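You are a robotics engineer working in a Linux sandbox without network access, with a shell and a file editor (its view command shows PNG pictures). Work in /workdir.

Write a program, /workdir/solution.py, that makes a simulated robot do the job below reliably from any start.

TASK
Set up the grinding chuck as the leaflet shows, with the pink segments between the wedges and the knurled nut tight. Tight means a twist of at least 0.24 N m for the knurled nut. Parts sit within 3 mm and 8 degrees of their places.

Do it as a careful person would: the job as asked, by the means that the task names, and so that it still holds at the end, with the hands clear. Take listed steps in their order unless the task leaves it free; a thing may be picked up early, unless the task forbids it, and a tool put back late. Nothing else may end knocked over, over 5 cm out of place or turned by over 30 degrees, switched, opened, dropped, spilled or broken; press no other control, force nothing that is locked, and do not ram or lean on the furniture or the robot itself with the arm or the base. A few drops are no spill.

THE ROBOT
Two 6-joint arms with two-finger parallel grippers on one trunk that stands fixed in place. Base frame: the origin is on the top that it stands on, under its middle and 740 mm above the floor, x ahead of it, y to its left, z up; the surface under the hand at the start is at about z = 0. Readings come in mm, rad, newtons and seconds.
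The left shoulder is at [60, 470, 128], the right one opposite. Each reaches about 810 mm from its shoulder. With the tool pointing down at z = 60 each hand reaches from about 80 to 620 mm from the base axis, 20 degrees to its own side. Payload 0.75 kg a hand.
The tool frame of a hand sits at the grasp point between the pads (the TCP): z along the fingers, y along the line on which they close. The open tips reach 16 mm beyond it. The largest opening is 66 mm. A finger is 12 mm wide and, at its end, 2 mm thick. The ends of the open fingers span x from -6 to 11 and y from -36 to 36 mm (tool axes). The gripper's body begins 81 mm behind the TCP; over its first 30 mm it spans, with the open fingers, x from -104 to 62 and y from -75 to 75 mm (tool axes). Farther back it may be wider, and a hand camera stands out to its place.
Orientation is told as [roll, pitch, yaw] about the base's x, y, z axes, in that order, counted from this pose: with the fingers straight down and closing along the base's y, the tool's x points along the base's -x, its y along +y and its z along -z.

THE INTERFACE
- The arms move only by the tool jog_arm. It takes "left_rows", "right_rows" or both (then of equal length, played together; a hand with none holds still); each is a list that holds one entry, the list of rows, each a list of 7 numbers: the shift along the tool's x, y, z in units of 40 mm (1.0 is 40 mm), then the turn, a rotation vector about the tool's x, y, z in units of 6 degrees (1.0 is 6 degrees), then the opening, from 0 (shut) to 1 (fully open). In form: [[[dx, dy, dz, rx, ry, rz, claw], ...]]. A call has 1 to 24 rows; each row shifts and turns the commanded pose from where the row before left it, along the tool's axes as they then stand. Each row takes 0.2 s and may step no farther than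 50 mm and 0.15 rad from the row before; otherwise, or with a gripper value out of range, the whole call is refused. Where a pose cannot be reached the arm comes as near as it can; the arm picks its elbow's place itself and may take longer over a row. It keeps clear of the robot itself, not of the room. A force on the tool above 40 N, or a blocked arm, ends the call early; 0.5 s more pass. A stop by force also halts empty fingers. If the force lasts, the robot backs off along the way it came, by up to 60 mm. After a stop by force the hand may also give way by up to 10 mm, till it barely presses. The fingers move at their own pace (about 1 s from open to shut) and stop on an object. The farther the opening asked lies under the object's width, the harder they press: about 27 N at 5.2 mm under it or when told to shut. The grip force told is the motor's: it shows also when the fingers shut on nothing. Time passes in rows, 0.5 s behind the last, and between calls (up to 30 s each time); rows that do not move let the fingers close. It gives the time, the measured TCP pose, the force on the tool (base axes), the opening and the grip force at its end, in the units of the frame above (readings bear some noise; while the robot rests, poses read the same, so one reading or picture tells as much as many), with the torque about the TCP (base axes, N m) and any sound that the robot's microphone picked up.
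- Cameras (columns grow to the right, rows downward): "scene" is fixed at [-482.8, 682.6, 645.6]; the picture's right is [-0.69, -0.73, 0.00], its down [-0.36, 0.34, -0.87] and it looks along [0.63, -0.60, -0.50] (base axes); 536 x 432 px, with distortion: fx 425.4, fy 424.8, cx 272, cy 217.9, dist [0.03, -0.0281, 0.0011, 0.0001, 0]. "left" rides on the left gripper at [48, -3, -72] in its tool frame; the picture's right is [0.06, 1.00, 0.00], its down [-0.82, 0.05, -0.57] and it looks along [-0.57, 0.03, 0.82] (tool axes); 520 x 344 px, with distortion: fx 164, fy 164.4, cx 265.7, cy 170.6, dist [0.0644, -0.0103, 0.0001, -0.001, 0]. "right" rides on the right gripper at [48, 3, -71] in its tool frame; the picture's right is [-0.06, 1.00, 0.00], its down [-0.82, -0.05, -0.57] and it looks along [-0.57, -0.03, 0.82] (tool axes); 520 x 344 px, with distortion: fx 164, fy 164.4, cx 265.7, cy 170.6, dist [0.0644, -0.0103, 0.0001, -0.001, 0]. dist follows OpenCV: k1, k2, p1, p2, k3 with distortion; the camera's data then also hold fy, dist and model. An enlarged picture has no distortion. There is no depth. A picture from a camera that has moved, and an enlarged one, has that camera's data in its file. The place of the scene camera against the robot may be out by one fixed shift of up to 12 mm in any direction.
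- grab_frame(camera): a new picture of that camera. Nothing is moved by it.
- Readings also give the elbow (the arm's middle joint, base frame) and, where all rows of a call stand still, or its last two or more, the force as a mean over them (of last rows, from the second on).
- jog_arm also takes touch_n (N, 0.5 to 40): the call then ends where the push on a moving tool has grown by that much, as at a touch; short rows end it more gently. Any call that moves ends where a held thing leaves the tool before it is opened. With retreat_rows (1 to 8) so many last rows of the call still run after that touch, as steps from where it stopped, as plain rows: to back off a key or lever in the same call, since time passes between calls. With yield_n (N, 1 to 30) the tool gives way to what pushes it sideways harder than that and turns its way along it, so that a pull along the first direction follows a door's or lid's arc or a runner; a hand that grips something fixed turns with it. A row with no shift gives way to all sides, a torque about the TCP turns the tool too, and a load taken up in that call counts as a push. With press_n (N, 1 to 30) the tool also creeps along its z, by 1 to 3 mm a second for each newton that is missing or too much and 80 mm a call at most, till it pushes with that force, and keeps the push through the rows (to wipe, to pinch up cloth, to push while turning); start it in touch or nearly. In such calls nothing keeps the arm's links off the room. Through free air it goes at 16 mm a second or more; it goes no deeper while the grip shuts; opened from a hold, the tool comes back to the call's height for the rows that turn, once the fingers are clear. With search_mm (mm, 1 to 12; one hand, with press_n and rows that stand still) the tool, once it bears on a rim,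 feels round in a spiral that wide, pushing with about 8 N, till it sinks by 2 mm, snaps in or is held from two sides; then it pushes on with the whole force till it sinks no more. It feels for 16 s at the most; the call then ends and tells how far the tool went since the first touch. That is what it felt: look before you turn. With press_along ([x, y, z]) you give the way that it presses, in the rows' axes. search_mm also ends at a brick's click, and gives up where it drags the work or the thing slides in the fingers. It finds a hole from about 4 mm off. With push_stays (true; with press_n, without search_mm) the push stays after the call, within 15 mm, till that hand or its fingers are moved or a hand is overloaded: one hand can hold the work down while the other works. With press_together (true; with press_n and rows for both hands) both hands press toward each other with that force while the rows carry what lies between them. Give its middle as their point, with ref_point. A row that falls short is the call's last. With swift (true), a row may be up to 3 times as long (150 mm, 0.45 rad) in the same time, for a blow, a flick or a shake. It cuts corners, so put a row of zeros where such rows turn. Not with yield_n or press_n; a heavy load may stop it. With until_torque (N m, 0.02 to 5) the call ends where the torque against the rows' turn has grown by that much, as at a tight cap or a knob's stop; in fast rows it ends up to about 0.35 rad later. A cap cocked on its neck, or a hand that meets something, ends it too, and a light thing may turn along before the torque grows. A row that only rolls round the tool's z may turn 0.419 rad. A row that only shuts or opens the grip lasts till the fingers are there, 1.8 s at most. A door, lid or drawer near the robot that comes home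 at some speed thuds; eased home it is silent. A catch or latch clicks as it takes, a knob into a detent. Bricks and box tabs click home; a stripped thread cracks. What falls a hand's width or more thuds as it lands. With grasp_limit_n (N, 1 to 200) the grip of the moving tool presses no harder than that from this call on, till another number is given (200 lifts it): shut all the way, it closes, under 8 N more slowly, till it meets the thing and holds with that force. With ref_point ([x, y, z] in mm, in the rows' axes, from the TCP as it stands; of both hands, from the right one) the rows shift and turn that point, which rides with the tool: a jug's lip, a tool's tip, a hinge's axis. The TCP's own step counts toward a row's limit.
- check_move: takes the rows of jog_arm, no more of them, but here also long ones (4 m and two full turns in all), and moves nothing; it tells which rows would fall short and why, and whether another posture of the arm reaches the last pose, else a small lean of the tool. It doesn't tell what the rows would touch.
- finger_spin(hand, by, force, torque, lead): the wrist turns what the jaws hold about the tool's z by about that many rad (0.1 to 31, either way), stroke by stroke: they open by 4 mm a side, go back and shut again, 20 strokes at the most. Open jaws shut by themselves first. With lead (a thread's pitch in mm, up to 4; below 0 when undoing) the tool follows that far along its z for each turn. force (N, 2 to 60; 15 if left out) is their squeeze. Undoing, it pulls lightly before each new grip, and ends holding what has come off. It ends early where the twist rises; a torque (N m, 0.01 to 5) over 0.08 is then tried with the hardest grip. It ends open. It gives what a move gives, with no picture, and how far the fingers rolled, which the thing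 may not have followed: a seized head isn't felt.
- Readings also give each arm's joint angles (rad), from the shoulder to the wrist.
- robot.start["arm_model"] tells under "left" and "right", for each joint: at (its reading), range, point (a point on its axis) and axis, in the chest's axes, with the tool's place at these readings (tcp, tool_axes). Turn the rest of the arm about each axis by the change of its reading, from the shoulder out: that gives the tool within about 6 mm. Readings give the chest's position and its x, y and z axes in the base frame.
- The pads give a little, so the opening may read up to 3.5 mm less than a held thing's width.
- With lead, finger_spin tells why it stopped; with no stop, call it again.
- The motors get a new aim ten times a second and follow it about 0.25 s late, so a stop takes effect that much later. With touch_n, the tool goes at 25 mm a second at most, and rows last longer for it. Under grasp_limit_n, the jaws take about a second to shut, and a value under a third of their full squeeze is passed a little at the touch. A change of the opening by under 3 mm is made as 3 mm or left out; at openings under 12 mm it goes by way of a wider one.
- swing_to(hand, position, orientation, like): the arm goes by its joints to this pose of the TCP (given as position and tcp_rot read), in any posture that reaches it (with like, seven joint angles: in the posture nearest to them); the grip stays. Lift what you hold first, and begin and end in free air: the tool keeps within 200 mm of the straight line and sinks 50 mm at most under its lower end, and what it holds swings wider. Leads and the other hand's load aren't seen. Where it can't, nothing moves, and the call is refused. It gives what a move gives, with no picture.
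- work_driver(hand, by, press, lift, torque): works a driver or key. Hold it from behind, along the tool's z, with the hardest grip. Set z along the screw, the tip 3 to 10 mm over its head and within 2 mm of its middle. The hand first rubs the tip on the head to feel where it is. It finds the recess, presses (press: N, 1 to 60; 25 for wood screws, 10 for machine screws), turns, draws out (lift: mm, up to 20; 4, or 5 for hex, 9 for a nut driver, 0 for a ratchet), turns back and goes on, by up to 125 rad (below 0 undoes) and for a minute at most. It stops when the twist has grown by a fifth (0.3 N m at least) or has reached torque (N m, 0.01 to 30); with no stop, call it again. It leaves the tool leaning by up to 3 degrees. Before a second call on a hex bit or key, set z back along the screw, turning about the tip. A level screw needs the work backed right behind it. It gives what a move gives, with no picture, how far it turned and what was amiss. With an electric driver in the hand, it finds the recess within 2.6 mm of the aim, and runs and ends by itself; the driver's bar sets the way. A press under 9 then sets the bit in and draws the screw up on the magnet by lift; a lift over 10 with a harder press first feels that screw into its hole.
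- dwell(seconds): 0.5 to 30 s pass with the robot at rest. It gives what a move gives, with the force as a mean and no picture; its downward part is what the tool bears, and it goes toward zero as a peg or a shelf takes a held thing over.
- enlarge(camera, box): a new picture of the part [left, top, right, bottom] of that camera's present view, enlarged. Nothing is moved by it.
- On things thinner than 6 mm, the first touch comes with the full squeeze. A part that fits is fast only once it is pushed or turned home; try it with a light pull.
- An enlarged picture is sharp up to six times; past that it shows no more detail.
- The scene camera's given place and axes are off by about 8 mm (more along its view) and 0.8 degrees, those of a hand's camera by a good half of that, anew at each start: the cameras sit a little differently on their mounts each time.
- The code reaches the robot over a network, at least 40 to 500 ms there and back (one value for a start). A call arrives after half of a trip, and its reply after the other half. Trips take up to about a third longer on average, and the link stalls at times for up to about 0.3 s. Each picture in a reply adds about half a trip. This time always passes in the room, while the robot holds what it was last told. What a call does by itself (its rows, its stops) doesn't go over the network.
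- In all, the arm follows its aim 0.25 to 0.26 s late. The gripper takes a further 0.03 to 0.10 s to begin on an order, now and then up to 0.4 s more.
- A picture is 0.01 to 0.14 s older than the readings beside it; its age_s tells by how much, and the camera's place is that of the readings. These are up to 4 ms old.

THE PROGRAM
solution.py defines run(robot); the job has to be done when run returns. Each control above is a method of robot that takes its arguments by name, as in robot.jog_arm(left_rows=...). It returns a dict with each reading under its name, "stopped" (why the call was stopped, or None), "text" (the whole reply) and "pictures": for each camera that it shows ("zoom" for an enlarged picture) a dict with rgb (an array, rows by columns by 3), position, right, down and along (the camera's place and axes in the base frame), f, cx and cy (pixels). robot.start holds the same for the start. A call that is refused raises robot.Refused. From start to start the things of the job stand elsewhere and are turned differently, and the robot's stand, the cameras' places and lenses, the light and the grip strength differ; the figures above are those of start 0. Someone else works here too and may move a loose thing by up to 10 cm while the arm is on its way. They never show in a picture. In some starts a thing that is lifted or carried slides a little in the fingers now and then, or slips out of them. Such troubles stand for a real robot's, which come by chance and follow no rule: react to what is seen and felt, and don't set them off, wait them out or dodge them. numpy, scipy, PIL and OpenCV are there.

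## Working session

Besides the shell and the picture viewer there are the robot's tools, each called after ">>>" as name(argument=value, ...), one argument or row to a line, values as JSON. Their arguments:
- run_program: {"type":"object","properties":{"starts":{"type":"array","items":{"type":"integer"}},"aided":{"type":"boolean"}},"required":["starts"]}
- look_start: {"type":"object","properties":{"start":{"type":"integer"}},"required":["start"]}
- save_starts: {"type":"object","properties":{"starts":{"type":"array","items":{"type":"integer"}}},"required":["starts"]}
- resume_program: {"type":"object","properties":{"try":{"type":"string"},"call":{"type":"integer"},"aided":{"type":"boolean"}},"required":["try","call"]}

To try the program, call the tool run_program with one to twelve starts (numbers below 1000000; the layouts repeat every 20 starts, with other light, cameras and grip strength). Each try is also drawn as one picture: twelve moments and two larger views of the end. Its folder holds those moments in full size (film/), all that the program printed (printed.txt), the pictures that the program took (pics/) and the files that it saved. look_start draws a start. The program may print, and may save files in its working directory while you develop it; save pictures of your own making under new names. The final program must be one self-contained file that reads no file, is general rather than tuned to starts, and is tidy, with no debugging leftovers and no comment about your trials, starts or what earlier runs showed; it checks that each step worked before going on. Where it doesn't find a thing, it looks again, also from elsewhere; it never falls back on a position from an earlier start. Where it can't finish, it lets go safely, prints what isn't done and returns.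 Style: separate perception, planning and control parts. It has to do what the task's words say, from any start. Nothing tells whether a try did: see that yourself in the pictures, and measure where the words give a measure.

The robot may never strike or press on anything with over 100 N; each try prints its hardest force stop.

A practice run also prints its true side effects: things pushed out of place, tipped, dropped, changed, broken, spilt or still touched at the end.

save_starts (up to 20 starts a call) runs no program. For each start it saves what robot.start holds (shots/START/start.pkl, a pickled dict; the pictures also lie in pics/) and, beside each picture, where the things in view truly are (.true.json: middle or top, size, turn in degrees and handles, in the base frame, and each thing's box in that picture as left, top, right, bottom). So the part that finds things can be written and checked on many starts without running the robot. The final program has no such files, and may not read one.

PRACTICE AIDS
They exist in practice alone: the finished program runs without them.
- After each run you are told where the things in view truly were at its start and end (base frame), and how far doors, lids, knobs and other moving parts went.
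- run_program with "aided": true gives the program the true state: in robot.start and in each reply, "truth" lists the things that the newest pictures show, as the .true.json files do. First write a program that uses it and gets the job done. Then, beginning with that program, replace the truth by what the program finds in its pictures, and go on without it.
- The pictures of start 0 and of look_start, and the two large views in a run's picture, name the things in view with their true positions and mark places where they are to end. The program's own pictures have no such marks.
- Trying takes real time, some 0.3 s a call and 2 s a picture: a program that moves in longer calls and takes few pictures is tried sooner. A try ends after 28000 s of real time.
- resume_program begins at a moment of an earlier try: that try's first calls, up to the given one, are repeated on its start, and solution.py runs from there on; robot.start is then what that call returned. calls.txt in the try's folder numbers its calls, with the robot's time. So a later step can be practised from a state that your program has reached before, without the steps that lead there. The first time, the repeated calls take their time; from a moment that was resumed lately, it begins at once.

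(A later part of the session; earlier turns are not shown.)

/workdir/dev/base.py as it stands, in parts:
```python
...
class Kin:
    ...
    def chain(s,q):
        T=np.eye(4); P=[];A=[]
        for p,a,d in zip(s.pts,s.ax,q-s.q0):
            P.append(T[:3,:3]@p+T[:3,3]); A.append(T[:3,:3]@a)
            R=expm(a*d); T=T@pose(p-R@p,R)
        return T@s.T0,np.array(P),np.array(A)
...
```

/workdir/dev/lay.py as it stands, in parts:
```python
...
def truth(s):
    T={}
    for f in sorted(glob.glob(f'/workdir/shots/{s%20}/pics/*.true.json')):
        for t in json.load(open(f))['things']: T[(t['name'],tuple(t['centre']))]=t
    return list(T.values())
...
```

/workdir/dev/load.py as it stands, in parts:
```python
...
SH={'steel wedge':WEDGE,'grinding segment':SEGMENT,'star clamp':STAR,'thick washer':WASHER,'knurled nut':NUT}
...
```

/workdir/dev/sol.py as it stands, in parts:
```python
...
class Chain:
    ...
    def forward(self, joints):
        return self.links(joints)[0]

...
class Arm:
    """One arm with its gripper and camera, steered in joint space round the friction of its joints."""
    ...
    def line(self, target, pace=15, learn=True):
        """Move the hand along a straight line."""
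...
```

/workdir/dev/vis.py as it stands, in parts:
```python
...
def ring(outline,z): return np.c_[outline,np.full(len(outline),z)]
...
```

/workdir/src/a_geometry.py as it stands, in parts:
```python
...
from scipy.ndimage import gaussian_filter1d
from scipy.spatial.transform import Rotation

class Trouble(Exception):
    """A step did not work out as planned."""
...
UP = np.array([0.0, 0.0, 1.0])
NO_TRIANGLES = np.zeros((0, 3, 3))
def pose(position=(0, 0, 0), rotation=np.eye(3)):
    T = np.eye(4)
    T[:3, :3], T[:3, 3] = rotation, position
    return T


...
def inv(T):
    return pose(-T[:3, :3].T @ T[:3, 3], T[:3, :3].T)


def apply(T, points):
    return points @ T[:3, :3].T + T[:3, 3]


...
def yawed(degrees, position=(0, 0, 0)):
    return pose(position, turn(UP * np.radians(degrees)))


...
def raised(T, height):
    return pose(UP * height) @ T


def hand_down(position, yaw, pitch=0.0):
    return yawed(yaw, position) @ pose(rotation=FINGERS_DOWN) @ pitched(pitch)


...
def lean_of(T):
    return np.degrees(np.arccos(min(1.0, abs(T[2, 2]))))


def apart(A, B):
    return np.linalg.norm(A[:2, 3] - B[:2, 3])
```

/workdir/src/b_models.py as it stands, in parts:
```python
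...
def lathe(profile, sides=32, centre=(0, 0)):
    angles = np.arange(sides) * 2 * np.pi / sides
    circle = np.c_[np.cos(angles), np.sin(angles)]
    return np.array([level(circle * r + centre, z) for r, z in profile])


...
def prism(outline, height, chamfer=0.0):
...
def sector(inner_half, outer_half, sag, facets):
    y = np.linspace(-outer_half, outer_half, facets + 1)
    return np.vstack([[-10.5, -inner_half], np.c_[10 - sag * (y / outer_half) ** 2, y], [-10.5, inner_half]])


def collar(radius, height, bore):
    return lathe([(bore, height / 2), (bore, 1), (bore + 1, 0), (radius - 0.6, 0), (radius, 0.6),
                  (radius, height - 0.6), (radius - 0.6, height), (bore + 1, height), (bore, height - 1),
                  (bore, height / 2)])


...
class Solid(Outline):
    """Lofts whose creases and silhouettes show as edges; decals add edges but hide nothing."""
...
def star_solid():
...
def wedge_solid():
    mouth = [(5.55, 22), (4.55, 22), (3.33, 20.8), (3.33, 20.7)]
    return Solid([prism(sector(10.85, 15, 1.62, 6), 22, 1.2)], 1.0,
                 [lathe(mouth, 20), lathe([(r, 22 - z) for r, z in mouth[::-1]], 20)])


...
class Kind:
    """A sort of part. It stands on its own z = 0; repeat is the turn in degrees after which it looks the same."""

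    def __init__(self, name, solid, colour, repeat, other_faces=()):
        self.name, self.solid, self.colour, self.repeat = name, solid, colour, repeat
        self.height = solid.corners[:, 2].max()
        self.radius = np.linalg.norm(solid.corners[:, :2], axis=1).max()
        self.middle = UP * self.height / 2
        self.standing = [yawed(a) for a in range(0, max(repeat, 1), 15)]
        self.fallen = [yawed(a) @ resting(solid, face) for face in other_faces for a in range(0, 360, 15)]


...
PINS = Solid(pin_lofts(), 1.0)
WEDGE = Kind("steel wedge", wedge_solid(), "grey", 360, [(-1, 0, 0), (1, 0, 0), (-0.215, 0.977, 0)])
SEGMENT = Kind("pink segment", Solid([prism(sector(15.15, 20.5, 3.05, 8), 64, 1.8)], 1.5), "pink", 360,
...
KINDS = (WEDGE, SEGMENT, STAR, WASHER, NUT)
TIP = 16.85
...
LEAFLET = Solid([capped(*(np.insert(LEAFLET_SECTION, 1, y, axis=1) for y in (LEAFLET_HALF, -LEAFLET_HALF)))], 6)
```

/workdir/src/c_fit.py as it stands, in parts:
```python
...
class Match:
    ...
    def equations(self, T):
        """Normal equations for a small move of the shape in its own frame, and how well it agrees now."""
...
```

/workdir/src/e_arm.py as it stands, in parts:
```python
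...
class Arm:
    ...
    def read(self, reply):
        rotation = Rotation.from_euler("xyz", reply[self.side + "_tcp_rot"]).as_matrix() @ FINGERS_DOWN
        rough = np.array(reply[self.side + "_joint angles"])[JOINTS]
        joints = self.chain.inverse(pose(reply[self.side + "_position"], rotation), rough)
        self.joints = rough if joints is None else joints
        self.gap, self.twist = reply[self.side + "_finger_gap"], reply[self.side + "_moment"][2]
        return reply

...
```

```bash
cd /workdir; cat src/e_arm.py; cat dev/x1.py dev/u5.py dev/load.py dev/rec.py dev/build.py solution.py
```

```text
# ---------------------------------------------------------------- kinematics and calibration

JOINTS = [0, 1, 3, 4, 5, 6]


class Chain:
    """An arm's kinematics as its motors read them."""

    def __init__(self, start, side):
        model, chest = start["arm_model"][side], np.round(start["chest position"])
        self.rest, self.limits = np.array(model["at"])[JOINTS], np.array(model["range"])[JOINTS]
        self.pivots, self.axes = np.array(model["point"])[JOINTS] + chest, unit(np.array(model["axis"])[JOINTS])
        self.tool = pose(model["tcp"] + chest, squared(np.array(model["tool_axes"]).T))

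    def links(self, joints):
        R, p, pivots, axes = np.eye(3), np.zeros(3), [], []
        for pivot, axis, angle in zip(self.pivots, self.axes, joints - self.rest):
            pivots.append(R @ pivot + p)
            axes.append(R @ axis)
            R = R @ turn(axis * angle)
            p = pivots[-1] - R @ pivot
        return pose(p, R) @ self.tool, np.array(pivots), np.array(axes)

    def forward(self, joints):
        return self.links(joints)[0]

    def jacobian(self, joints):
        T, pivots, axes = self.links(joints)
        return T, np.vstack([np.cross(axes, T[:3, 3] - pivots).T, axes.T])

    def inverse(self, target, joints):
        """Joint angles for a tool pose, found from a posture near it; None if there are none."""
        for _ in range(40):
            T, J = self.jacobian(joints)
            error = untwist(inv(T) @ target).reshape(2, 3) @ T[:3, :3].T
            step = np.linalg.lstsq(J, error.ravel(), rcond=None)[0]
            joints = joints + step * min(1, 0.4 / max(np.abs(step).max(), 1e-9))
            if np.abs(step).max() < 1e-5:
                return joints
        return None

    def posture(self, target):
        """Elbow-up joint angles for a tool pose, with the wrist roll inside its range."""
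        wrist = apply(target, np.array([0, 0, -200.0])) - self.pivots[0]
        guess = np.array([np.arctan2(wrist[1], wrist[0]), 0, 1.8, 0, 1.4, 0])
        offset = inv(self.forward(guess)) @ target
        guess[5] = np.arctan2(offset[1, 0], offset[0, 0])
        joints = self.inverse(target, guess)
        if joints is not None:
            joints[5] = (joints[5] + np.pi) % (2 * np.pi) - np.pi
        return joints


class Calibration:
    """Where an arm's hand and camera truly are: a shifted base, joint offsets and a shifted camera."""

    SIGMA = np.r_[[2.0] * 3, 0.015, 0.01, 0.008, 0.045, 0.03, 0.045, [6.0] * 3, [0.012] * 3]

    def __init__(self, chain, nominal_mount):
        self.chain, self.nominal_mount, self.values = chain, nominal_mount, np.zeros(15)
        self.chuck_sights, self.finger_sights = [], []

    @property
    def mount(self):
        return self.nominal_mount @ twist(self.values[9:])

    def hand(self, joints):
        return pose(self.values[:3]) @ self.chain.forward(joints + self.values[3:9])

    def joints(self, hand, near=None):
        target = pose(-self.values[:3]) @ hand
        joints = self.chain.posture(target) if near is None else self.chain.inverse(target, near + self.values[3:9])
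        return None if joints is None else joints - self.values[3:9]

    @staticmethod
    def sight(shot, found, floor):
        """A fit as the camera saw it, with a matrix that turns a pose error into standard deviations."""
        covariance = np.linalg.inv(found.information + doubt(*[50] * 6)) + np.linalg.inv(floor)
        return shot.joints, inv(shot.camera) @ found.pose, np.linalg.cholesky(np.linalg.inv(covariance)).T

    def misses(self, chuck):
        mount = self.mount
        return ([scale @ untwist(inv(self.hand(joints) @ mount @ seen) @ chuck) for joints, seen, scale in self.chuck_sights]
                + [scale @ untwist(inv(mount @ seen)) for _, seen, scale in self.finger_sights])


def adjust(calibrations, chuck):
    """Make the arms' calibrations and the chuck's place on the table agree with all sights; gives that place."""
    def residuals(x):
        rows = []
        for calibration, values in zip(calibrations, x[3:].reshape(len(calibrations), -1)):
            calibration.values = values
            rows += calibration.misses(yawed(x[2], [x[0], x[1], 0]))
        return np.array(rows)

    x = np.concatenate([chuck[:2, 3], [yaw_of(chuck)], *(c.values for c in calibrations)])
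    sigma = np.concatenate([[100, 100, 30], *[Calibration.SIGMA] * len(calibrations)])
    for _ in range(4):
        now = residuals(x)
        J = np.array([residuals(x + step) - now for step in np.diag(1e-5 * sigma)]) / 1e-5
        weights = np.ones((len(now), 1))
        for _ in range(8):
            A = (J * weights).reshape(len(x), -1)
            step = np.linalg.solve(A @ J.reshape(len(x), -1).T + np.eye(len(x)), -A @ now.ravel() - np.r_[0, 0, 0, (x / sigma)[3:]])
            weights = 1 / (1 + ((now + np.tensordot(step, J, 1)) ** 2).sum(1, keepdims=True) / 25)
        x = x + step * sigma
        if np.abs(step).max() < 0.1:
            break
    residuals(x)
    return yawed(x[2], [x[0], x[1], 0])


# ------------------------------------------------------------------------------------- control

FULL_GAP = 65.9


class Friction:
    """How far each joint's command must lead the joint for it to move: sag and friction, estimated as it goes."""

    SCATTER = np.array([1.5, 3, 4, 2.2, 3.5, 3]) / 1000

    def __init__(self):
        self.state = np.zeros((6, 2))
        self.covariance = np.tile(np.diag([0.002, 0.0012]) ** 2, (6, 1, 1))

    def lead(self, chain, joints, way):
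        pivots = chain.links(joints)[1]
        reach = np.linalg.norm(pivots[4, :2] - pivots[0, :2])
        sag = np.array([0, 4.3 - 0.06 * reach, -6, 0, -0.5, 0]) / 1000
        band = np.array([2.2, 5.5 + 0.0276 * reach, 7, 1.4, 3, 3.2]) / 1000
        return sag + self.state[:, 0] + way * np.maximum(band + self.state[:, 1], 0.3 * band)

    def learn(self, way, shortfall, travel):
        self.covariance += np.diag([0.0005, 0.0003]) ** 2 + min(1, travel) * np.diag([0.002, 0.0007]) ** 2
        for j in np.flatnonzero(way):
            h = np.array([1, way[j]])
            gain = self.covariance[j] @ h / (h @ self.covariance[j] @ h + self.SCATTER[j] ** 2)
            self.state[j] += gain * shortfall[j]
            self.covariance[j] -= np.outer(gain, h @ self.covariance[j])


class Arm:
    """One arm with its gripper and camera, steered in joint space round the friction of its joints."""

    STILL = np.array([0.4, 0.8, 0.5, 1.0, 1.0, 2.0]) / 1000

    def __init__(self, robot, side):
        self.robot, self.side, self.sign = robot, side, 1 if side == "left" else -1
        self.chain, self.friction = Chain(robot.start, side), Friction()
        self.lens = robot.start["pictures"][side]
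        self.read(robot.start)
        self.calibration = Calibration(self.chain, inv(self.chain.forward(self.joints)) @ self.camera_pose(self.lens))
        self.command, self.claw = self.joints.copy(), min(1.0, self.gap / FULL_GAP)

    @staticmethod
    def camera_pose(data):
        return pose(data["position"], squared(np.array([data["right"], data["down"], data["along"]]).T))

    @property
    def hand(self):
        return self.calibration.hand(self.joints)

    def read(self, reply):
        rotation = Rotation.from_euler("xyz", reply[self.side + "_tcp_rot"]).as_matrix() @ FINGERS_DOWN
        rough = np.array(reply[self.side + "_joint angles"])[JOINTS]
        joints = self.chain.inverse(pose(reply[self.side + "_position"], rotation), rough)
        self.joints = rough if joints is None else joints
        self.gap, self.twist = reply[self.side + "_finger_gap"], reply[self.side + "_moment"][2]
        return reply

    def resync(self):
        """Put the robot's hidden commanded pose where this program believes it to be. Only in free air."""
        T = self.chain.forward(self.joints)
        self.command = self.joints.copy()
        self.read(self.robot.swing_to(
            hand=self.side, position=T[:3, 3].tolist(), like=np.insert(self.joints, 2, 0).tolist(),
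            orientation=Rotation.from_matrix(T[:3, :3] @ FINGERS_DOWN).as_euler("xyz").tolist()))
        self.friction = Friction()

    def play(self, commands, pace, rest=0, **options):
        """Send joint commands as rows of at most pace mm, then rest rows that stand still."""
        rows, T = [], self.chain.forward(self.command)
        for command in commands:
            goal = self.chain.forward(command)
            count = int(max(np.linalg.norm(goal[:3, 3] - T[:3, 3]) / pace, np.linalg.norm(command - self.command) / 0.13)) + 1
            for joints in np.linspace(self.command, command, count + 1)[1:]:
                after = self.chain.forward(joints)
                step = untwist(inv(T) @ after)
                rows.append(np.r_[step[:3] / 40, np.degrees(step[3:]) / 6, self.claw].tolist())
                T = after
            self.command = command
        rows += [[0.0] * 6 + [self.claw]] * rest
        for first in range(0, len(rows), 24):
            reply = self.read(self.robot.jog_arm(**{self.side + "_rows": [rows[first:first + 24]]}, **options))
            if reply["stopped"]:
                self.command = self.joints.copy()
                raise Trouble(f"the {self.side} arm stopped: {reply['stopped']}")
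        return reply

    def follow(self, waypoints, pace=30, learn=True):
        """Move through joint waypoints, each joint's command leading it by its friction."""
        commands, here, way = [], self.joints, None
        for goal in waypoints:
            before, way = way, np.sign(goal - here) * (np.abs(goal - here) > self.STILL)
            if before is None or (way != before).any():
                commands.append(here + self.friction.lead(self.chain, here, way))
            here = np.where(way, goal, here)
            commands.append(here + self.friction.lead(self.chain, here, way))
        travel = np.linalg.norm((here - self.joints)[:5])
        self.play(commands, pace, rest=1)
        if learn:
            self.friction.learn(way, here - self.joints, travel)

    def line(self, target, pace=15, learn=True):
        """Move the hand along a straight line."""
        start, joints, waypoints = self.hand, self.joints, []
        step = untwist(inv(start) @ target)
        for share in np.linspace(0, 1, int(np.linalg.norm(step[:3]) / 25) + 2)[1:]:
            joints = self.calibration.joints(start @ twist(share * step), joints)
            if joints is None:
                raise Trouble(f"the {self.side} arm cannot reach its target")
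            waypoints.append(joints)
        self.follow(waypoints, pace, learn)

    def miss(self, target, point):
        """How far a point of the hand (its frame) is from its target: sideways, upward, and in degrees."""
        shift = apply(self.hand, point) - apply(target, point)
        return np.linalg.norm(shift[:2]), shift[2], np.degrees(np.linalg.norm(untwist(inv(target) @ self.hand)[3:]))

    def settle(self, target, sideways=0.6, upward=1.0, point=np.array([0, 0, TIP])):
        """Correct the hand's pose till it is within these bounds; tells whether it came within twice of them."""
        for _ in range(8):
            aside, above, turned = self.miss(target, point)
            if aside < sideways and abs(above) < upward and turned < 0.8:
                return True
            self.line(target)
        aside, above, _ = self.miss(target, point)
        return aside < 2 * sideways and abs(above) < 2 * upward

    def grip(self, gap, rest=3):
        """Open or shut the fingers while the joints stay where they are."""
        self.claw = float(np.clip(gap / FULL_GAP, 0, 1))
        self.play([], 30, rest)

    def box_round(self, points, border):
        """The 3:2 box of the camera's view that shows these points of the room, border rad wider."""
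        local = apply(inv(self.hand @ self.calibration.mount), points)
        ray = local[:, :2] / np.maximum(local[:, 2:], 10)
        r2 = np.minimum((ray * ray).sum(1, keepdims=True), 3)
        pixels = self.lens["f"] * ray * (1 + self.lens["dist"][0] * r2 + self.lens["dist"][1] * r2 * r2)
        pixels += [self.lens["cx"], self.lens["cy"]]
        full = np.array(self.lens["rgb"].shape[1::-1])
        low, high = (np.clip(p, 0, full) for p in (pixels.min(0) - border * self.lens["f"], pixels.max(0) + border * self.lens["f"]))
        size = np.minimum(np.array([1.5, 1]) * max(58, *((high - low) / [1.5, 1])), full)
        corner = np.clip((low + high - size) / 2, 0, full - size)
        return np.r_[corner, corner + size]

    def shoot(self, *boxes):
        pictures = [self.robot.enlarge(camera=self.side, box=[int(v) for v in box])["pictures"]["zoom"] for box in boxes]
        return Shot([Picture(p) for p in pictures], self.joints, self.gap, self.calibration)
from sol import *
import sol
def hook(robot):
    old=Arm.follow
    def follow(self,waypoints,pace=30,learn=True):
        q0=self.joints.copy(); c0=self.command.copy(); old(self,waypoints,pace,learn)
        robot.note('follow',side=self.side,q0=q0,c0=c0,way=np.array(waypoints),q=self.joints.copy(),c=self.command.copy(),state=self.friction.state.copy(),pace=pace)
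    Arm.follow=follow
def run(robot,servo=True):
    hook(robot); shots={}
    arms=[Arm(robot,s) for s in('right','left')]
    go=lambda a,T:a.follow([a.calibration.joints(T)])
    for a in arms:
        a.line(hand_down([200,a.sign*380,250],0),30); go(a,hand_down([175,a.sign*340,250],-a.sign*90)); a.resync()
    for a in arms:
        S=shots[a.side]=dict(fingers=[],survey=[],chuck=[])
        for i,y in enumerate((340,200,62)):
            go(a,hand_down([175,a.sign*y,250],-a.sign*90))
            S['survey'].append(a.shoot([70,0,265,130],[255,0,450,130]))
            if i<2:
                for g in ((65.9,30) if i==0 else (30,65.9)):
                    a.grip(g)
                    S['fingers'].append(a.shoot(a.box_round(apply(a.hand,finger_outline(a.gap).points),0.1)))
        C=pose([165,0,0]); az=np.degrees(np.arctan2(*(C[:2,3]-a.chain.pivots[0,:2])[::-1]))
        for dy,z,back,pitch,roll in [(0,170,30,0,0),(-50,115,30,0,8),(-100,150,20,10,0),(-150,115,30,0,-8),(-20,115,30,-10,0),(50,150,30,0,8),(100,115,20,10,0),(150,130,30,0,-8)]:
            T=hand_down([165,0,z],az+dy)@pose([-back,0,0],turn(np.radians([roll,pitch,0])))
            go(a,T); S['chuck'].append(a.shoot([130,0,390,173]))
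        if servo:
            rng=np.random.default_rng(1)
            for k in range(4):
                p=rng.uniform([110,-60,110],[220,60,130]); yaw=az+rng.uniform(-150,150)
                go(a,hand_down(p+[0,0,40],yaw))
                for dz in (0,-20):
                    T=hand_down(p+[0,0,dz]+np.r_[rng.normal(0,1.5,2),0],yaw); n=len(robot.notes); a.line(T); ok=a.settle(T)
                    print(a.side,dz,len(robot.notes)-n,ok,np.round(a.miss(T,np.array([0,0,TIP])),2))
                out=[]
                for dz in range(3):
                    T=raised(T,-5); a.line(T); out.append(np.round(a.miss(T,np.array([0,0,TIP]))[:2],1).tolist())
                print('   steps',out)
                a.line(raised(T,70))
        go(a,hand_down([175,a.sign*340,250],-a.sign*90))
    return arms,shots
from load import *
ims=[]; bad=[]; TP={k:[] for k in KINDS}
for run in RUNS:
    arms,D,C,T=calibrated(run); t=time.time()
    S=D['left']['survey']+D['right']['survey']; woods={a.calibration:wood_colour(D[s]['survey']) for s,a in arms.items()}
    L=find_leaflet(S,woods); tl=[P@yawed(90)@pose([-96.5,0,0]) for n,P,_ in T if n=='leaflet']
    print(num(run),*woods.values(),'leaflet',(untwist(inv(tl[0])@L)[[0,1,5]]*[1,1,57.3] if tl else L[:2,3]),round(time.time()-t,1),end=' '); t=time.time()
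    if len(ims)<8:
        for s in(S[1],S[4]):
            p=max(s.pictures,key=lambda p:p.holds(p.project(apply(inv(s.camera)@L,LEAFLET.points)),0).sum()); ims.append(draw(show(p),s,p,LEAFLET,L))
    B=np.vstack([apply(L,LEAFLET.triangles),apply(C,CHUCK.triangles)]); seen=set(); miss=[]
    for s in S:
        got=set()
        for kind,f in find_parts(s,woods[s.calibration],B):
            d,i=min((apart(f.pose,P),i) for i,(n,P,_) in enumerate(T) if SH.get(n) is kind); y=(yaw_of(inv(T[i][1])@f.pose)+kind.repeat/2)%max(kind.repeat,1)-kind.repeat/2
            if d<6 and lean_of(f.pose)<5 and abs(y)<8: seen.add(i); got.add(i); TP[kind].append(f.score)
            else:
                print('\n   FALSE',kind.name,f.pose[:3,3],round(f.score,2),round(d),round(y),round(lean_of(f.pose)),end=' ')
                p=max(s.pictures,key=lambda p:p.holds(p.project(apply(inv(s.camera)@f.pose,kind.solid.points)),0).sum()); bad.append(draw(show(p),s,p,kind.solid,f.pose))
        miss+=[(n,P[:2,3].round()) for i,(n,P,_) in enumerate(T) if n in SH and i not in got and s.sees(apply(P,SH[n].solid.corners)).mean()>.95]
    print(len(seen),'missed in view',miss,round(time.time()-t,1))
for k in TP: print(k.name,np.percentile(TP[k],[0,10,50,90]))
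mont(ims[:4]+bad[:12],'v/a.png',4,.9)
import sys; sys.path[:0]=['/workdir/dev','/workdir']
import pickle,numpy as np,cv2,glob,time
import build; build.build()
from sol import *
import sol, rec, lay
from mont import mont
np.set_printoptions(precision=2,suppress=True,linewidth=220)
RUNS=sorted(glob.glob('/workdir/runs/009*')+glob.glob('/workdir/runs/010*'))
def num(run): return int(run.split('start')[-1])
def shots_of(run):
    """all shots of a run, as (side, shot, call index)"""
    log,notes=pickle.load(open(run+'/log.pkl','rb'))
    class R: start=rec.unpack(log[0][2])
    arms={s:Arm(R,s) for s in('right','left')}; out=[]; pics=[]
    for i,(name,k,r) in enumerate(log[1:]+[('end',{},'')],1):
        if pics and not(name=='enlarge' and k['camera']==side):
            a=arms[side]; s=Shot(pics,a.joints,a.gap,a.calibration); s.call=i-1; s.side=side; s.read=a.camera_pose(raw); out.append(s); pics=[]
        if isinstance(r,str): continue
        if 'right_position' in r:
            for a in arms.values(): a.read(r)
        if name=='enlarge' and k['camera']!='scene': side=k['camera']; raw=rec.unpack(r)['pictures']['zoom']; pics.append(Picture(raw))
    return arms,out
def x1(run):
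    arms,S=shots_of(run); D={}
    for side in arms:
        s=[x for x in S if x.side==side]
        D[side]=dict(survey=[s[0],s[3],s[6]],fingers=[s[1],s[2],s[4],s[5]],chuck=s[7:15])
    return arms,D
def show(pic,gamma=.75): return (255*(pic.rgb[...,::-1]/255.)**gamma).astype(np.uint8).copy()
def draw(img,shot,pic,shape,T,blockers=NO_TRIANGLES,color=(0,255,0),scale=1):
    k=visible_points(shot,shape,T,blockers)
    for u in (pic.project(apply(inv(shot.camera)@T,shape.points[k]))+.5)*scale-.5:
        if np.abs(u).max()<5000: cv2.circle(img,tuple(np.round(u*16).astype(int).tolist()),6,color,-1,cv2.LINE_AA,4)
    return img
SH={'steel wedge':WEDGE,'grinding segment':SEGMENT,'star clamp':STAR,'thick washer':WASHER,'knurled nut':NUT}
def run_truth(run):
    log,_=pickle.load(open(run+'/log.pkl','rb')); T={}
    for _,_,r in log:
        if isinstance(r,dict):
            for t in r.get('truth') or []: T[t['name'],tuple(np.round(np.array(t['centre'])/8))]=t
    return list(T.values())
def calibrated(run):
    arms,D=x1(run); C,V=pickle.load(open(f'/workdir/dev/cal_{num(run)}.pkl','rb'))
    for s,a in arms.items():
        a.calibration.values=V[s][0]
        for L in D[s].values():
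            for x in L: x.update()
    T=run_truth(run); ch=[t for t in T if t['name']=='chuck body'][0]
    W=C@inv(pose([*ch['centre'][:2],0]))
    return arms,D,C,[(t['name'],W@yawed(t['yaw'],[*t['centre'][:2],0]),t) for t in T]
"""Recording proxy and replay for development."""
import pickle, cv2, numpy as np, time
def pack(r):
    r=dict(r)
    if r.get('pictures'): r['pictures']={k:dict(p,rgb=cv2.imencode('.webp',p['rgb'],[cv2.IMWRITE_WEBP_QUALITY,101])[1] if LOSSLESS=='webp' else cv2.imencode('.png',p['rgb'],[cv2.IMWRITE_PNG_COMPRESSION,1])[1]) for k,p in r['pictures'].items()}
    return r
LOSSLESS='png'
def unpack(r):
    r=dict(r)
    if r.get('pictures'): r['pictures']={k:dict(p,rgb=cv2.imdecode(p['rgb'],cv2.IMREAD_COLOR)) for k,p in r['pictures'].items()}
    return r
class Recorder:
    def __init__(s,robot):
        s._r=robot; s.start=robot.start; s.Refused=robot.Refused; s.log=[('start',{},pack(robot.start))]; s.notes=[]; s.truth=robot.start.get('truth'); s.now=0
    def note(s,kind,**d): s.notes.append(dict(d,kind=kind,call=len(s.log)-1))
    def __getattr__(s,name):
        f=getattr(s._r,name)
        def call(**k):
            try: r=f(**k)
            except s.Refused as e: s.log.append((name,k,str(e))); raise
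            s.log.append((name,k,pack(r))); s.truth=r.get('truth',s.truth); s.now=r.get('time_s',s.now); s.reply=r; return r
        return call
    def save(s): pickle.dump((s.log,s.notes),open('log.pkl','wb'))
class Diverged(BaseException): pass
class Replay:
    class Refused(Exception): pass
    def __init__(s,path,strict=True):
        s.log,s.old=pickle.load(open(path,'rb')); s.start=unpack(s.log[0][2]); s.i=0; s.notes=[]; s.strict=strict; s.now=0; s.truth=None
    def note(s,kind,**d): s.notes.append(dict(d,kind=kind,call=s.i))
    def __getattr__(s,name):
        def call(**k):
            s.i+=1
            if s.i>=len(s.log) or s.log[s.i][0]!=name: raise Diverged(f'call {s.i}: {name}')
            r=s.log[s.i][2]
            if isinstance(r,str): raise s.Refused(r)
            s.now=r.get('time_s',s.now); s.reply=r; s.truth=r.get('truth',s.truth)
            return unpack(r)
        return call
import glob
def build(out='/workdir/dev/sol.py'):
    open(out,'w').write(''.join(open(f).read() for f in sorted(glob.glob('/workdir/src/*.py'))))
if __name__=='__main__': build()
import sys; sys.path.insert(0,'/workdir/dev')
import rec, x1
def run(robot):
    r=rec.Recorder(robot)
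    try: x1.run(r,False)
    finally: r.save()
```

```bash
cd /workdir; cat mont.py dev/lay.py; cat dev/u3.py; ls start0/pics; du -sh runs
```

```text
import sys, cv2, numpy as np
def mont(files, out, cols=2, scale=1.0, gamma=1.0, label=True):
    ims=[]
    for f in files:
        im=cv2.imread(f) if isinstance(f,str) else f
        if gamma!=1.0: im=(255*(im/255.)**gamma).astype(np.uint8)
        im=cv2.resize(im,None,fx=scale,fy=scale,interpolation=cv2.INTER_CUBIC if scale>1 else cv2.INTER_AREA)
        if label and isinstance(f,str): cv2.putText(im,f.split('/')[-1][:-4],(3,12),0,0.45,(0,255,255),1)
        ims.append(im)
    h=max(i.shape[0] for i in ims); w=max(i.shape[1] for i in ims)
    rows=(len(ims)+cols-1)//cols
    M=np.zeros((rows*h,cols*w,3),np.uint8)
    for k,i in enumerate(ims):
        M[(k//cols)*h:(k//cols)*h+i.shape[0],(k%cols)*w:(k%cols)*w+i.shape[1]]=i
    cv2.imwrite(out,M)
if __name__=='__main__':
    mont(sys.argv[5:],sys.argv[1],int(sys.argv[2]),float(sys.argv[3]),float(sys.argv[4]))
import json,glob,numpy as np,pickle
def truth(s):
    T={}
    for f in sorted(glob.glob(f'/workdir/shots/{s%20}/pics/*.true.json')):
        for t in json.load(open(f))['things']: T[(t['name'],tuple(t['centre']))]=t
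    return list(T.values())
if __name__=='__main__':
    for s in range(20):
        T=truth(s); out=[]
        for t in T:
            c=np.array(t['centre'][:2])
            if 'chuck' in t['name'] or 'leaf' in t['name']: out.append(f"{t['name'][:5]} {t['centre'][:2]} {t['yaw']}")
            d=min(np.hypot(*(c-[60,470])),np.hypot(*(c-[60,-470])))
            if d<175 or np.hypot(*c)<115: out.append(f"{t['name'].split()[-1]}{tuple(int(x) for x in c)} yaw{t['yaw']:.0f} d{min(d,np.hypot(*c)):.0f}")
        print(s,len(T),'; '.join(out))
    print(sorted({t['name'] for s in range(20) for t in truth(s)}))
    print([ [int(t['yaw']) for t in truth(s) if 'wedge' in t['name'] or 'segm' in t['name']] for s in range(6)])
from load import *
for run in RUNS:
    arms,D=x1(run); C=None; done=[]
    for side in D:
        a=arms[side]; c=a.calibration; t=time.time()
        for s in D[side]['fingers']:
            f=fit_fingers(s)
            if f.score>.8: c.finger_sights.append(c.sight(s,f,doubt(.3,.3,.5,.2,.2,.2)))
        adjust([c],np.eye(4))
        for s in D[side]['survey']: s.update()
        P=find_chuck(D[side]['survey'],[(np.zeros(2),110),(np.array([60,470]),170),(np.array([60,-470]),170)])
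        sc=[]; G=pose([*P.pose[:2,3],0]) if C is None else C; S=D[side]['chuck']
        for i,s in enumerate(S):
            s.update(); f=fit_chuck_roughly(s,G); sc.append(f.score)
            if f.score>.5:
                c.chuck_sights.append(c.sight(s,f,doubt(.4,.4,.4,.15,.15,30))); G=adjust([c],G)
        for s in S: s.update()
        G=turn_to_pins(S[::2],G); c.chuck_sights=[]; s2=[]
        for s in S:
            f=fit([s],CHUCK,G,doubt(3,3,3,1,1,2),(6,3,2,1.5)); s2.append(f.score)
            c.chuck_sights.append(c.sight(s,f,doubt(.25,.25,.25,.07,.07,.1)))
        done.append(c); C=adjust(done,G)
        print(num(run),side[0],round(P.score,2),round(min(sc),2),round(min(s2),2),len(c.finger_sights),np.array([np.linalg.norm(m) for m in c.misses(C)]).round(1),round(time.time()-t,1),C[:2,3],round(yaw_of(C),2))
    pickle.dump((C,{s:(a.calibration.values,a.calibration.chuck_sights,a.calibration.finger_sights) for s,a in arms.items()}),open(f'dev/cal_{num(run)}.pkl','wb'))
000_left.json
000_left.png
000_right.json
000_right.png
000_scene.json
000_scene.png
872M	runs
```

View /workdir/start0/pics/000_scene.png

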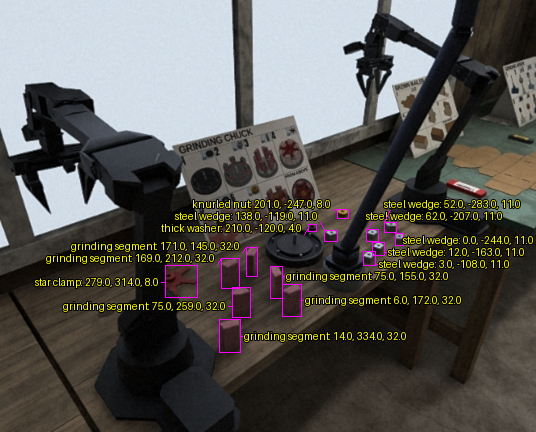

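```bash
cd /workdir; python3 - <<'E'
s=open('src/e_arm.py').read()
i=s.index('\n\n# ------------------------------------------------------------------------------------- control')
open('src/e_kin.py','w').write(s[:i].rstrip('\n')+'\n')
open('src/g_arm.py','w').write('\n'+s[i+1:])
import os; os.remove('src/e_arm.py')
E
head -5 src/g_arm.py; python3 dev/lay.py | tail -2; python3 - <<'E'
import pickle,numpy as np
s=pickle.load(open('/workdir/shots/0/start.pkl','rb'))
print(np.round(s['arm_model']['left']['range'],2)); print(np.round(s['arm_model']['left']['point'],0))
import json,glob
for t in json.load(open(glob.glob('/workdir/shots/0/pics/*scene*.true.json')[0]))['things'][:5]: print(t)
E
rm -rf runs/00[2-8]*/pics; du -sh runs; df -h /workdir | tail -1
```

```text
# ------------------------------------------------------------------------------------- control

FULL_GAP = 65.9
['chuck body', 'grinding segment', 'knurled nut', 'leaflet', 'punch case', 'star clamp', 'steel wedge', 'thick washer']
[[8, -5, 33, 30, 2, -24, -20, 63, 6, -8, -43, 155], [26, 19, -12, 2, 36, -68, 142, -23, 13, 115, 19, -117], [-7, 28, -16, -9, 3, -15, -22, -35, -33, -20, -27, -82], [-160, 32, 115, 23, 5, -32, 35, -41, -1, -8, 2, -20], [0, 115, -2, -3, 35, 135, -21, -26, -20, -35, -129, -9], [-11, 26, 19, 11, -2, -20, -15, -46, -14, -84, -6, -157]]
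[[-3.05  3.05]
 [-1.82  1.22]
 [ 0.    0.  ]
 [ 0.03  3.11]
 [-3.05  3.05]
 [-1.83  2.2 ]
 [-3.05  3.05]]
[[ 60. 470. -48.]
 [ 60. 470.   0.]
 [ 60. 470.   0.]
 [ 26. 469. 304.]
 [225. 476. 324.]
 [325. 479. 334.]
 [324. 479. 229.]]
{'name': 'steel wedge', 'centre': [3.0, -108.0, 11.0], 'size': [20.0, 30.0, 22.0], 'yaw': 8.0, 'tilt': 0, 'foot_top_z': [0.0, 22.0], 'box': [363, 251, 375, 265]}
{'name': 'grinding segment', 'centre': [169.0, 212.0, 32.0], 'size': [20.0, 41.0, 64.0], 'yaw': -5.0, 'tilt': 0, 'foot_top_z': [0.0, 64.0], 'box': [221, 258, 239, 288]}
{'name': 'steel wedge', 'centre': [0.0, -244.0, 11.0], 'size': [20.0, 30.0, 22.0], 'yaw': 33.0, 'tilt': 0, 'foot_top_z': [0.0, 22.0], 'box': [395, 233, 403, 245]}
{'name': 'grinding segment', 'centre': [171.0, 145.0, 32.0], 'size': [20.0, 41.0, 64.0], 'yaw': 30.0, 'tilt': 0, 'foot_top_z': [0.0, 64.0], 'box': [246, 247, 257, 276]}
{'name': 'steel wedge', 'centre': [62.0, -207.0, 11.0], 'size': [20.0, 30.0, 22.0], 'yaw': 2.0, 'tilt': 0, 'foot_top_z': [0.0, 22.0], 'box': [366, 229, 378, 241]}
778M	runs
/dev/vda        252G  2.2G   79G   3% /
```

```bash
cd /workdir; python3 - <<'E'
import re
s=open('src/a_geometry.py').read()
s=s.replace("from scipy.spatial.transform import Rotation","from scipy.spatial import ConvexHull\nfrom scipy.spatial.transform import Rotation")
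open('src/a_geometry.py','w').write(s)
s=open('src/b_models.py').read()
s=s.replace('''    """A sort of part. It stands on its own z = 0; repeat is the turn in degrees after which it looks the same."""

    def __init__(self, name, solid, colour, repeat, other_faces=()):
        self.name, self.solid, self.colour, self.repeat = name, solid, colour, repeat
''','''    """A sort of part, standing on its own z = 0.

    repeat is the turn in degrees after which it looks the same, seats are its places in the chuck's
    frame, and entry is how far above its seat it first comes between its guides.
    """

    def __init__(self, name, solid, colour, repeat, seats, entry, other_faces=()):
        self.name, self.solid, self.colour, self.repeat = name, solid, colour, repeat
        self.seats, self.entry = seats, entry
''')
s=s.replace('''        self.standing = [''','''        self.flip = pose(2 * self.middle, np.diag([1.0, -1, -1]))
        self.standing = [''')
a=s.index('WEDGE = Kind'); b=s.index('KINDS =')
s=s[:a]+'''WEDGE = Kind("steel wedge", wedge_solid(), "grey", 360, [yawed(a) @ pose([60, 0, 13]) for a in range(30, 360, 60)], 15,
             [(-1, 0, 0), (1, 0, 0), (-0.215, 0.977, 0)])
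SEGMENT = Kind("pink segment", Solid([prism(sector(15.15, 20.5, 3.05, 8), 64, 1.8)], 1.5), "pink", 360,
               [yawed(a) @ pose([60, 0, 13]) for a in range(0, 360, 60)], 22, [(-1, 0, 0), (1, 0, 0), (-0.293, 0.956, 0)])
STAR = Kind("star clamp", star_solid(), "red", 60, [yawed(30, UP * 35)], 42)
WASHER = Kind("thick washer", Solid([collar(12, 8, 5.54)], 1.0), "grey", 0, [pose(UP * 51)], 16.3)
NUT = Kind("knurled nut", Solid([collar(16, 15, 5.33)], 1.0), "brass", 0, [pose(UP * 59)], 8.3)
'''+s[b:]
open('src/b_models.py','w').write(s)
E
cat > src/f_plan.py <<'E'


# ------------------------------------------------------------------------------------ planning

ROOMY = 12.0


class Obstacle:
    """The convex hull of some points, grown by a margin."""

    def __init__(self, corners, margin=0.0):
        corners = corners.reshape(-1, 3)
        planes = np.unique(ConvexHull(corners).equations.round(3), axis=0)
        self.normals, self.offsets = planes[:, :3].T, planes[:, 3] - margin
        self.low, self.high = corners.min(0) - margin - 2 * ROOMY, corners.max(0) + margin + 2 * ROOMY


def room(obstacles, balls):
    """The least distance from obstacles to balls (x, y, z, radius), up to ROOMY."""
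    least, low, high = ROOMY, balls[:, :3].min(0), balls[:, :3].max(0)
    for o in obstacles:
        if (low < o.high).all() and (high > o.low).all():
            near = balls[((balls[:, :3] > o.low) & (balls[:, :3] < o.high)).all(1)]
            least = ((near[:, :3] @ o.normals + o.offsets).max(1) - near[:, 3]).min(initial=least)
    return least


def column(radius, height, centre=(0, 0)):
    return lathe([(radius, 0), (radius, height)], 20, centre)


def box_balls(box, step, radius):
    sides = [np.linspace(a, b, int((b - a) / step) + 2) for a, b in zip(box[::2], box[1::2])]
    points = np.stack(np.meshgrid(*sides), -1).reshape(-1, 3)
    points = points[((points == box[::2]) | (points == box[1::2])).any(1)]
    return np.c_[points, np.full(len(points), radius)]


def finger_balls():
    rings = [(-1.65 - 0.354 * h, 8.45 + 0.196 * h, 0, 1.6 + 0.46 * h, TIP - h, 0.1 * h) for h in range(0, 60, 4)]
    rings += [(-22, 28, 0, 32, z, 5) for z in range(-45, -85, -8)]
    return np.vstack([box_balls(np.array([*ring[:5], ring[4]]), 8, ring[5]) for ring in rings])


FINGER = np.unique(finger_balls(), axis=0)
PALM = np.vstack([box_balls(np.array(box), 12, 5) for box in (
    (-28, 28, -75, 75, -102, -80), (-104, -28, -25, 25, -142, -100), (28, 62, -10, 12, -90, -66), (-30, 30, -30, 30, -230, -100))])
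BASES = [(60, 470), (60, -470)]
ROBOT = [Obstacle(corners, 4) for corners in (
    column(50, 54), column(32, 92), lathe([(20, 80), (20, 500)], 12) + np.array([4, -154])[:, None, None] * [1, 0, 0],
    *(column(radius, height, base) for base in BASES for radius, height in ((108, 90), (49, 144))))]


def hand_balls(gap):
    finger = FINGER + [0, gap / 2, 0, 0]
    return np.vstack([PALM, finger, finger * [1, -1, 1, 1]])


def moved(T, balls):
    return np.c_[apply(T, balls[:, :3]), balls[:, 3]]


class Part:
    """A part that lies somewhere; seat is the number of its place on the chuck once it is there."""

    def __init__(self, kind, T, seat=None):
        self.kind, self.pose, self.seat = kind, T, seat
        self.triangles = apply(T, kind.solid.triangles)
        self.obstacle = Obstacle(apply(T, kind.solid.corners))

    def views(self):
        """Its pose, and that of the same part upside down if it is alike at both ends."""
        return [self.pose] + [self.pose @ self.kind.flip] * (self.kind is not STAR)


class World:
    """What is known to be on the table."""

    def __init__(self):
        self.chuck, self.leaflet, self.parts, self.furniture, self.chuck_body = None, None, [], [], []

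    def furnish(self, chuck, leaflet):
        self.chuck, self.leaflet = chuck, leaflet
        self.chuck_body = [Obstacle(apply(chuck, column(78, 23)))]
        self.furniture = [Obstacle(apply(chuck, column(5, 68))), Obstacle(apply(leaflet, LEAFLET.corners), 8)]

    def loose(self, kind=None):
        return [p for p in self.parts if p.seat is None and kind in (None, p.kind)]

    def seated(self, kind=None):
        return [p for p in self.parts if p.seat is not None and kind in (None, p.kind)]

    def free_seats(self, kind):
        return sorted(set(range(len(kind.seats))) - {p.seat for p in self.seated(kind)})

    def triangles(self, near, skip=None):
        """The faces of all parts within 130 mm of a pose, which may hide what is there."""
        return np.vstack([NO_TRIANGLES] + [p.triangles for p in self.parts if p is not skip and apart(p.pose, near) < 130])

    def room(self, arm, joints, balls, skip=None, firmness=1):
        """The room round a hand; that to the table and the chuck, whose places are sure, counts firmness times."""
        true, read = moved(arm.calibration.hand(joints), balls), moved(arm.chain.forward(joints), balls)
        firm = min((true[:, 2] - true[:, 3]).min(), room(self.chuck_body + [p.obstacle for p in self.seated() if p is not skip], true))
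        return min(firmness * firm, room(ROBOT, read),
                   room(ROBOT + self.furniture + [p.obstacle for p in self.loose() if p is not skip], true))


class Grasp:
    """A hand pose in a part's frame. The pads touch at contact and close square to yaw; tilt leans about that line."""

    def __init__(self, contact, yaw, tilt, width, cost=0.0, pad=3.4):
        self.hand = hand_down(contact, yaw, tilt) @ pose([-pad, 0, 5 - TIP])
        self.width, self.cost = width, cost + 0.15 * abs(tilt) + 0.004 * tilt ** 2


TILTS = (0, 12, -12, 24, -24, 35, -35, 45, -45, 55, -55)


def block_grasps(height, edge, width):
    """By the inner and outer face; else by the two outer edges; else by the tapered sides."""
    ways = ((-0.25, 90, 20.5, 0), (edge, 0, width, 14), (-3, 0, width - 3, 25))
    return [Grasp([x, 0, height], yaw + flip, tilt, across, cost)
            for x, yaw, across, cost in ways for flip in (0, 180) for tilt in TILTS]


def ring_grasps(height, width, tilts, pad=3.4):
    return [Grasp(UP * height, yaw, tilt, width, pad=pad) for yaw in range(0, 360, 30) for tilt in tilts]


GRASPS = {WEDGE: block_grasps(17, 8.4, 30), SEGMENT: block_grasps(44, 7, 41), STAR: ring_grasps(11.5, 30, TILTS[:5]),
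          WASHER: ring_grasps(7.2, 24, TILTS[:7]), NUT: ring_grasps(8.5, 32, TILTS[:7], pad=0)}
FINGER_PLAY = 7


def straight_up(arm, joints, height):
    """Joint waypoints from a posture to that with the hand this much higher; None where the arm can't."""
    hand, path = arm.calibration.hand(joints), [joints]
    for rise in np.linspace(0, height, int(abs(height) / 25) + 2)[1:]:
        path.append(arm.calibration.joints(raised(hand, rise), path[-1]))
        if not arm.chain.allows(path[-1]):
            return None
    return path


def awkwardness(world, arm, hand, gap, skip):
    """The cost of coming straight down to a hand pose; infinite where there is no room for it."""
    joints = arm.calibration.joints(hand) if hand[2, 2] < -0.4 and arm.sign * hand[1, 3] > -140 else None
    if not arm.chain.allows(joints, 0.2):
        return np.inf
    balls = hand_balls(gap)
    least = world.room(arm, joints, balls, skip, 10)
    path = straight_up(arm, joints, 70) if least > 0 else None
    if path is None:
        return np.inf
    least = min(least, *(world.room(arm, q, balls, skip, 10) for q in path[1:]))
    return np.inf if least < 0 else 0.25 * (ROOMY - least) ** 2 + 0.5 * joints[5] ** 2 + 0.2 * max(0, -arm.sign * hand[1, 3] - 60)


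class Transfer:
    """One arm's job of taking a part, seen as lying at start, to a goal pose; seat is None for a goal on the table."""

    def __init__(self, cost, arm, part, start, grasp, seat, goal):
        self.cost, self.arm, self.part, self.start = cost, arm, part, start
        self.grasp, self.seat, self.goal = grasp, seat, goal


def cheapest_transfer(world, arms, parts, goals, upright_only=False):
    """The best way to take any of the parts, all of one kind, to any of the (seat, pose) goals; None if there is none."""
    best = Transfer(np.inf, *[None] * 6)
    for grasp in sorted(GRASPS[parts[0].kind], key=lambda g: g.cost):
        gap = grasp.width + 2 * FINGER_PLAY
        for arm in arms:
            if grasp.cost >= best.cost or (upright_only and lean_of(grasp.hand) > 1):
                continue
            cost, part, start = min(((awkwardness(world, arm, T @ grasp.hand, gap, p) + (arm.sign * T[1, 3] < 0) * 20, p, T)
                                     for p in parts for T in p.views()), key=lambda option: option[0])
            for seat, goal in goals * bool(grasp.cost + cost < best.cost):
                total = grasp.cost + cost + awkwardness(world, arm, goal @ grasp.hand, gap, part)
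                if total < best.cost:
                    best = Transfer(total, arm, part, start, grasp, seat, goal)
    return best if best.arm else None


def seat_goals(world, kind):
    turns = range(0, 360, {0: 90, 60: 60, 360: 360}[kind.repeat])
    return [(seat, world.chuck @ kind.seats[seat] @ yawed(a)) for seat in world.free_seats(kind) for a in turns]


def table_goals(world, part):
    """Upright poses at the roomiest free spot on a part's side of the table."""
    side = 1 if part.pose[1, 3] > world.chuck[1, 3] else -1
    others = [(p.pose, p.kind.radius) for p in world.loose() if p is not part] + [(world.chuck, 78)]
    spots = [pose([x, side * y, 0]) for x in range(100, 221, 20) for y in range(120, 301, 20)]
    spot = max(spots, key=lambda T: min(110, *(apart(T, other) - radius for other, radius in others)) - 0.02 * apart(T, part.pose))
    return [(None, spot @ yawed(a)) for a in range(0, 360, 45)]


def plan_transfer(world, arms, kind):
    """Take a part straight to a seat if that can be done well, else stand it up in the open to grasp it anew."""
    parts = world.loose(kind)
    direct = cheapest_transfer(world, arms, parts, seat_goals(world, kind), kind is NUT)
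    if direct and direct.cost < 30:
        return direct
    staged = cheapest_transfer(world, arms, parts[:1], table_goals(world, parts[0]))
    if not (direct or staged):
        raise Trouble(f"there is no room to grasp the {kind.name}")
    return direct if direct and (not staged or direct.cost < staged.cost + 12) else staged


def plan_route(world, arm, goal, load=None):
    """Joint waypoints to a hand pose: straight up, across and straight down, no higher than needed."""
    end = arm.calibration.joints(goal)
    if not arm.chain.allows(end):
        raise Trouble(f"the {arm.side} arm cannot reach its target")
    bare = hand_balls(arm.gap)
    balls = bare if load is None else np.vstack([bare, np.c_[load, np.full(len(load), 2)]])

    def least_room(path, shape):
        return min(world.room(arm, q, shape) for a, b in zip(path, path[1:])
                   for q in np.linspace(a, b, int(np.abs((b - a) * [500, 500, 400, 250, 250, 110]).sum() / 20) + 2))

    best = (0, None)
    for rise, by_hub in itertools.product((0, 20, 45, 75, 120), (False, True)):
        height = max(arm.hand[2, 3], goal[2, 3]) + rise
        up, down = straight_up(arm, arm.joints, height - arm.hand[2, 3]), straight_up(arm, end, height - goal[2, 3])
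        if up is None or down is None or (rise > 45 and least_room(up[-2:], bare) < 0):
            continue
        hub = arm.calibration.joints(hand_down([170, arm.sign * 190, height], 0))
        via = [np.r_[hub[:5], leg[-1][5]] for leg in (up, down)] * by_hub
        least = least_room([up[-1], *via, down[-1]], balls)
        if least > best[0] + 1:
            best = (least, up[1:] + via + down[::-1])
        if best[0] > 9:
            break
    if best[1] is None:
        raise Trouble(f"there is no free way for the {arm.side} arm")
    return best[1]
E
python3 - <<'E'
s=open('/workdir/src/e_kin.py').read()
s=s.replace('''    def posture(self, target):''','''    def allows(self, joints, margin=0.08):
        return joints is not None and (joints > self.limits[:, 0] + margin).all() and (joints < self.limits[:, 1] - margin).all()

    def posture(self, target):''')
open('/workdir/src/e_kin.py','w').write(s)
E
cat > dev/u6.py <<'E'
from load import *
# planning on the true layouts
for s in range(20):
    class R: start=pickle.load(open(f'/workdir/shots/{s}/start.pkl','rb'))
    arms=[Arm(R,x) for x in('right','left')]; w=World(); T=lay.truth(s); P=lambda t:yawed(t['yaw'],[*t['centre'][:2],0])
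    w.furnish(yawed(s*7,[t for t in T if t['name']=='chuck body'][0]['centre'][:2]+[0]),[P(t)@yawed(90)@pose([-96.5,0,0]) for t in T if t['name']=='leaflet'][0])
    w.parts=[Part(SH[t['name']],P(t)) for t in T if t['name'] in SH]; out=[]; t0=time.time(); tr=0
    for a in arms: a.joints=a.calibration.joints(hand_down([175,a.sign*330,250],-a.sign*90))
    for kind in KINDS:
        while w.loose(kind):
            try:
                p=plan_transfer(w,arms,kind); a=p.arm; a.gap=p.grasp.width+14; t1=time.time()
                H=p.start@p.grasp.hand; r1=plan_route(w,a,raised(H,max(45,100-H[2,3]))); w.parts.remove(p.part); a.gap=p.grasp.width
                a.joints=a.calibration.joints(raised(H,25)); r2=plan_route(w,a,raised(p.goal@p.grasp.hand,kind.entry+9),apply(inv(p.grasp.hand),kind.solid.corners)); tr+=time.time()-t1
            except Trouble as e: out.append(f'FAIL {e} {w.loose(kind)[0].pose[:2,3]}'); break
            w.parts.append(Part(kind,p.goal,p.seat)); a.joints=a.calibration.joints(raised(p.goal@p.grasp.hand,50))
            top=max(a.calibration.hand(q)[2,3] for q in r2)-p.grasp.hand[2,3]
            out.append(f"{kind.name.split()[1][:2]}{p.cost:.0f}"+(f"/t{lean_of(p.grasp.hand):.0f}" if lean_of(p.grasp.hand)>1 else '')+('' if p.seat is not None else 'STAGE')+('E' if p.grasp.cost>13.9 else '')+f"h{top:.0f}")
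    print(s,' '.join(out),round(time.time()-t0,1),round(tr,1))
E
python3 dev/u6.py
```

```text
Traceback (most recent call last):
  File "/workdir/dev/u6.py", line 6, in <module>
    w.furnish(yawed(s*7,[t for t in T if t['name']=='chuck body'][0]['centre'][:2]+[0]),[P(t)@yawed(90)@pose([-96.5,0,0]) for t in T if t['name']=='leaflet'][0])
                        ~~~~~~~~~~~~~~~~~~~~~~~~~~~~~~~~~~~~~~~~~^^^
IndexError: list index out of range
```

```bash
cd /workdir; python3 - <<'E'
import sys; sys.path.insert(0,'dev'); import lay
for s in range(20): print(s,[ (t['centre'],t['yaw']) for t in lay.truth(s) if t['name'] in('chuck body','leaflet')],len(lay.truth(s)))
E
```

```text
0 [] 15
1 [] 15
2 [] 16
3 [([372.0, 2.0, 133.0], -90.0)] 16
4 [] 15
5 [([378.0, -114.0, 133.0], -87.0)] 15
6 [] 15
7 [([371.0, -43.0, 133.0], -91.0), ([165.0, 0.0, 34.0], -90.0)] 16
8 [([372.0, -67.0, 133.0], -88.0)] 16
9 [([372.0, -10.0, 133.0], -92.0)] 16
10 [([369.0, -131.0, 133.0], -87.0)] 16
11 [([394.0, 0.0, 133.0], -90.0)] 16
12 [([373.0, -105.0, 133.0], -87.0)] 16
13 [] 15
14 [] 15
15 [([384.0, -20.0, 133.0], -92.0)] 16
16 [([390.0, -71.0, 133.0], -88.0)] 16
17 [([390.0, 18.0, 133.0], -89.0)] 16
18 [([387.0, 30.0, 133.0], -88.0)] 16
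19 [([377.0, -21.0, 133.0], -89.0)] 16
```

```bash
cd /workdir; python3 - <<'E'
s=open('dev/u6.py').read()
a=s.index("    w.furnish"); b=s.index("    w.parts=")
s=s[:a]+"    w.furnish(yawed(s*7,[165,-50*(s==10),0]),([P(t)@yawed(90)@pose([-96.5,0,0]) for t in T if t['name']=='leaflet']+[pose([275,0,0])])[0])\n"+s[b:]
open('dev/u6.py','w').write(s)
E
python3 dev/u6.py
```

```text
Still running in the background as job /tmp/bash_jobs.1000/018524731ff1 (pid 2610).
```

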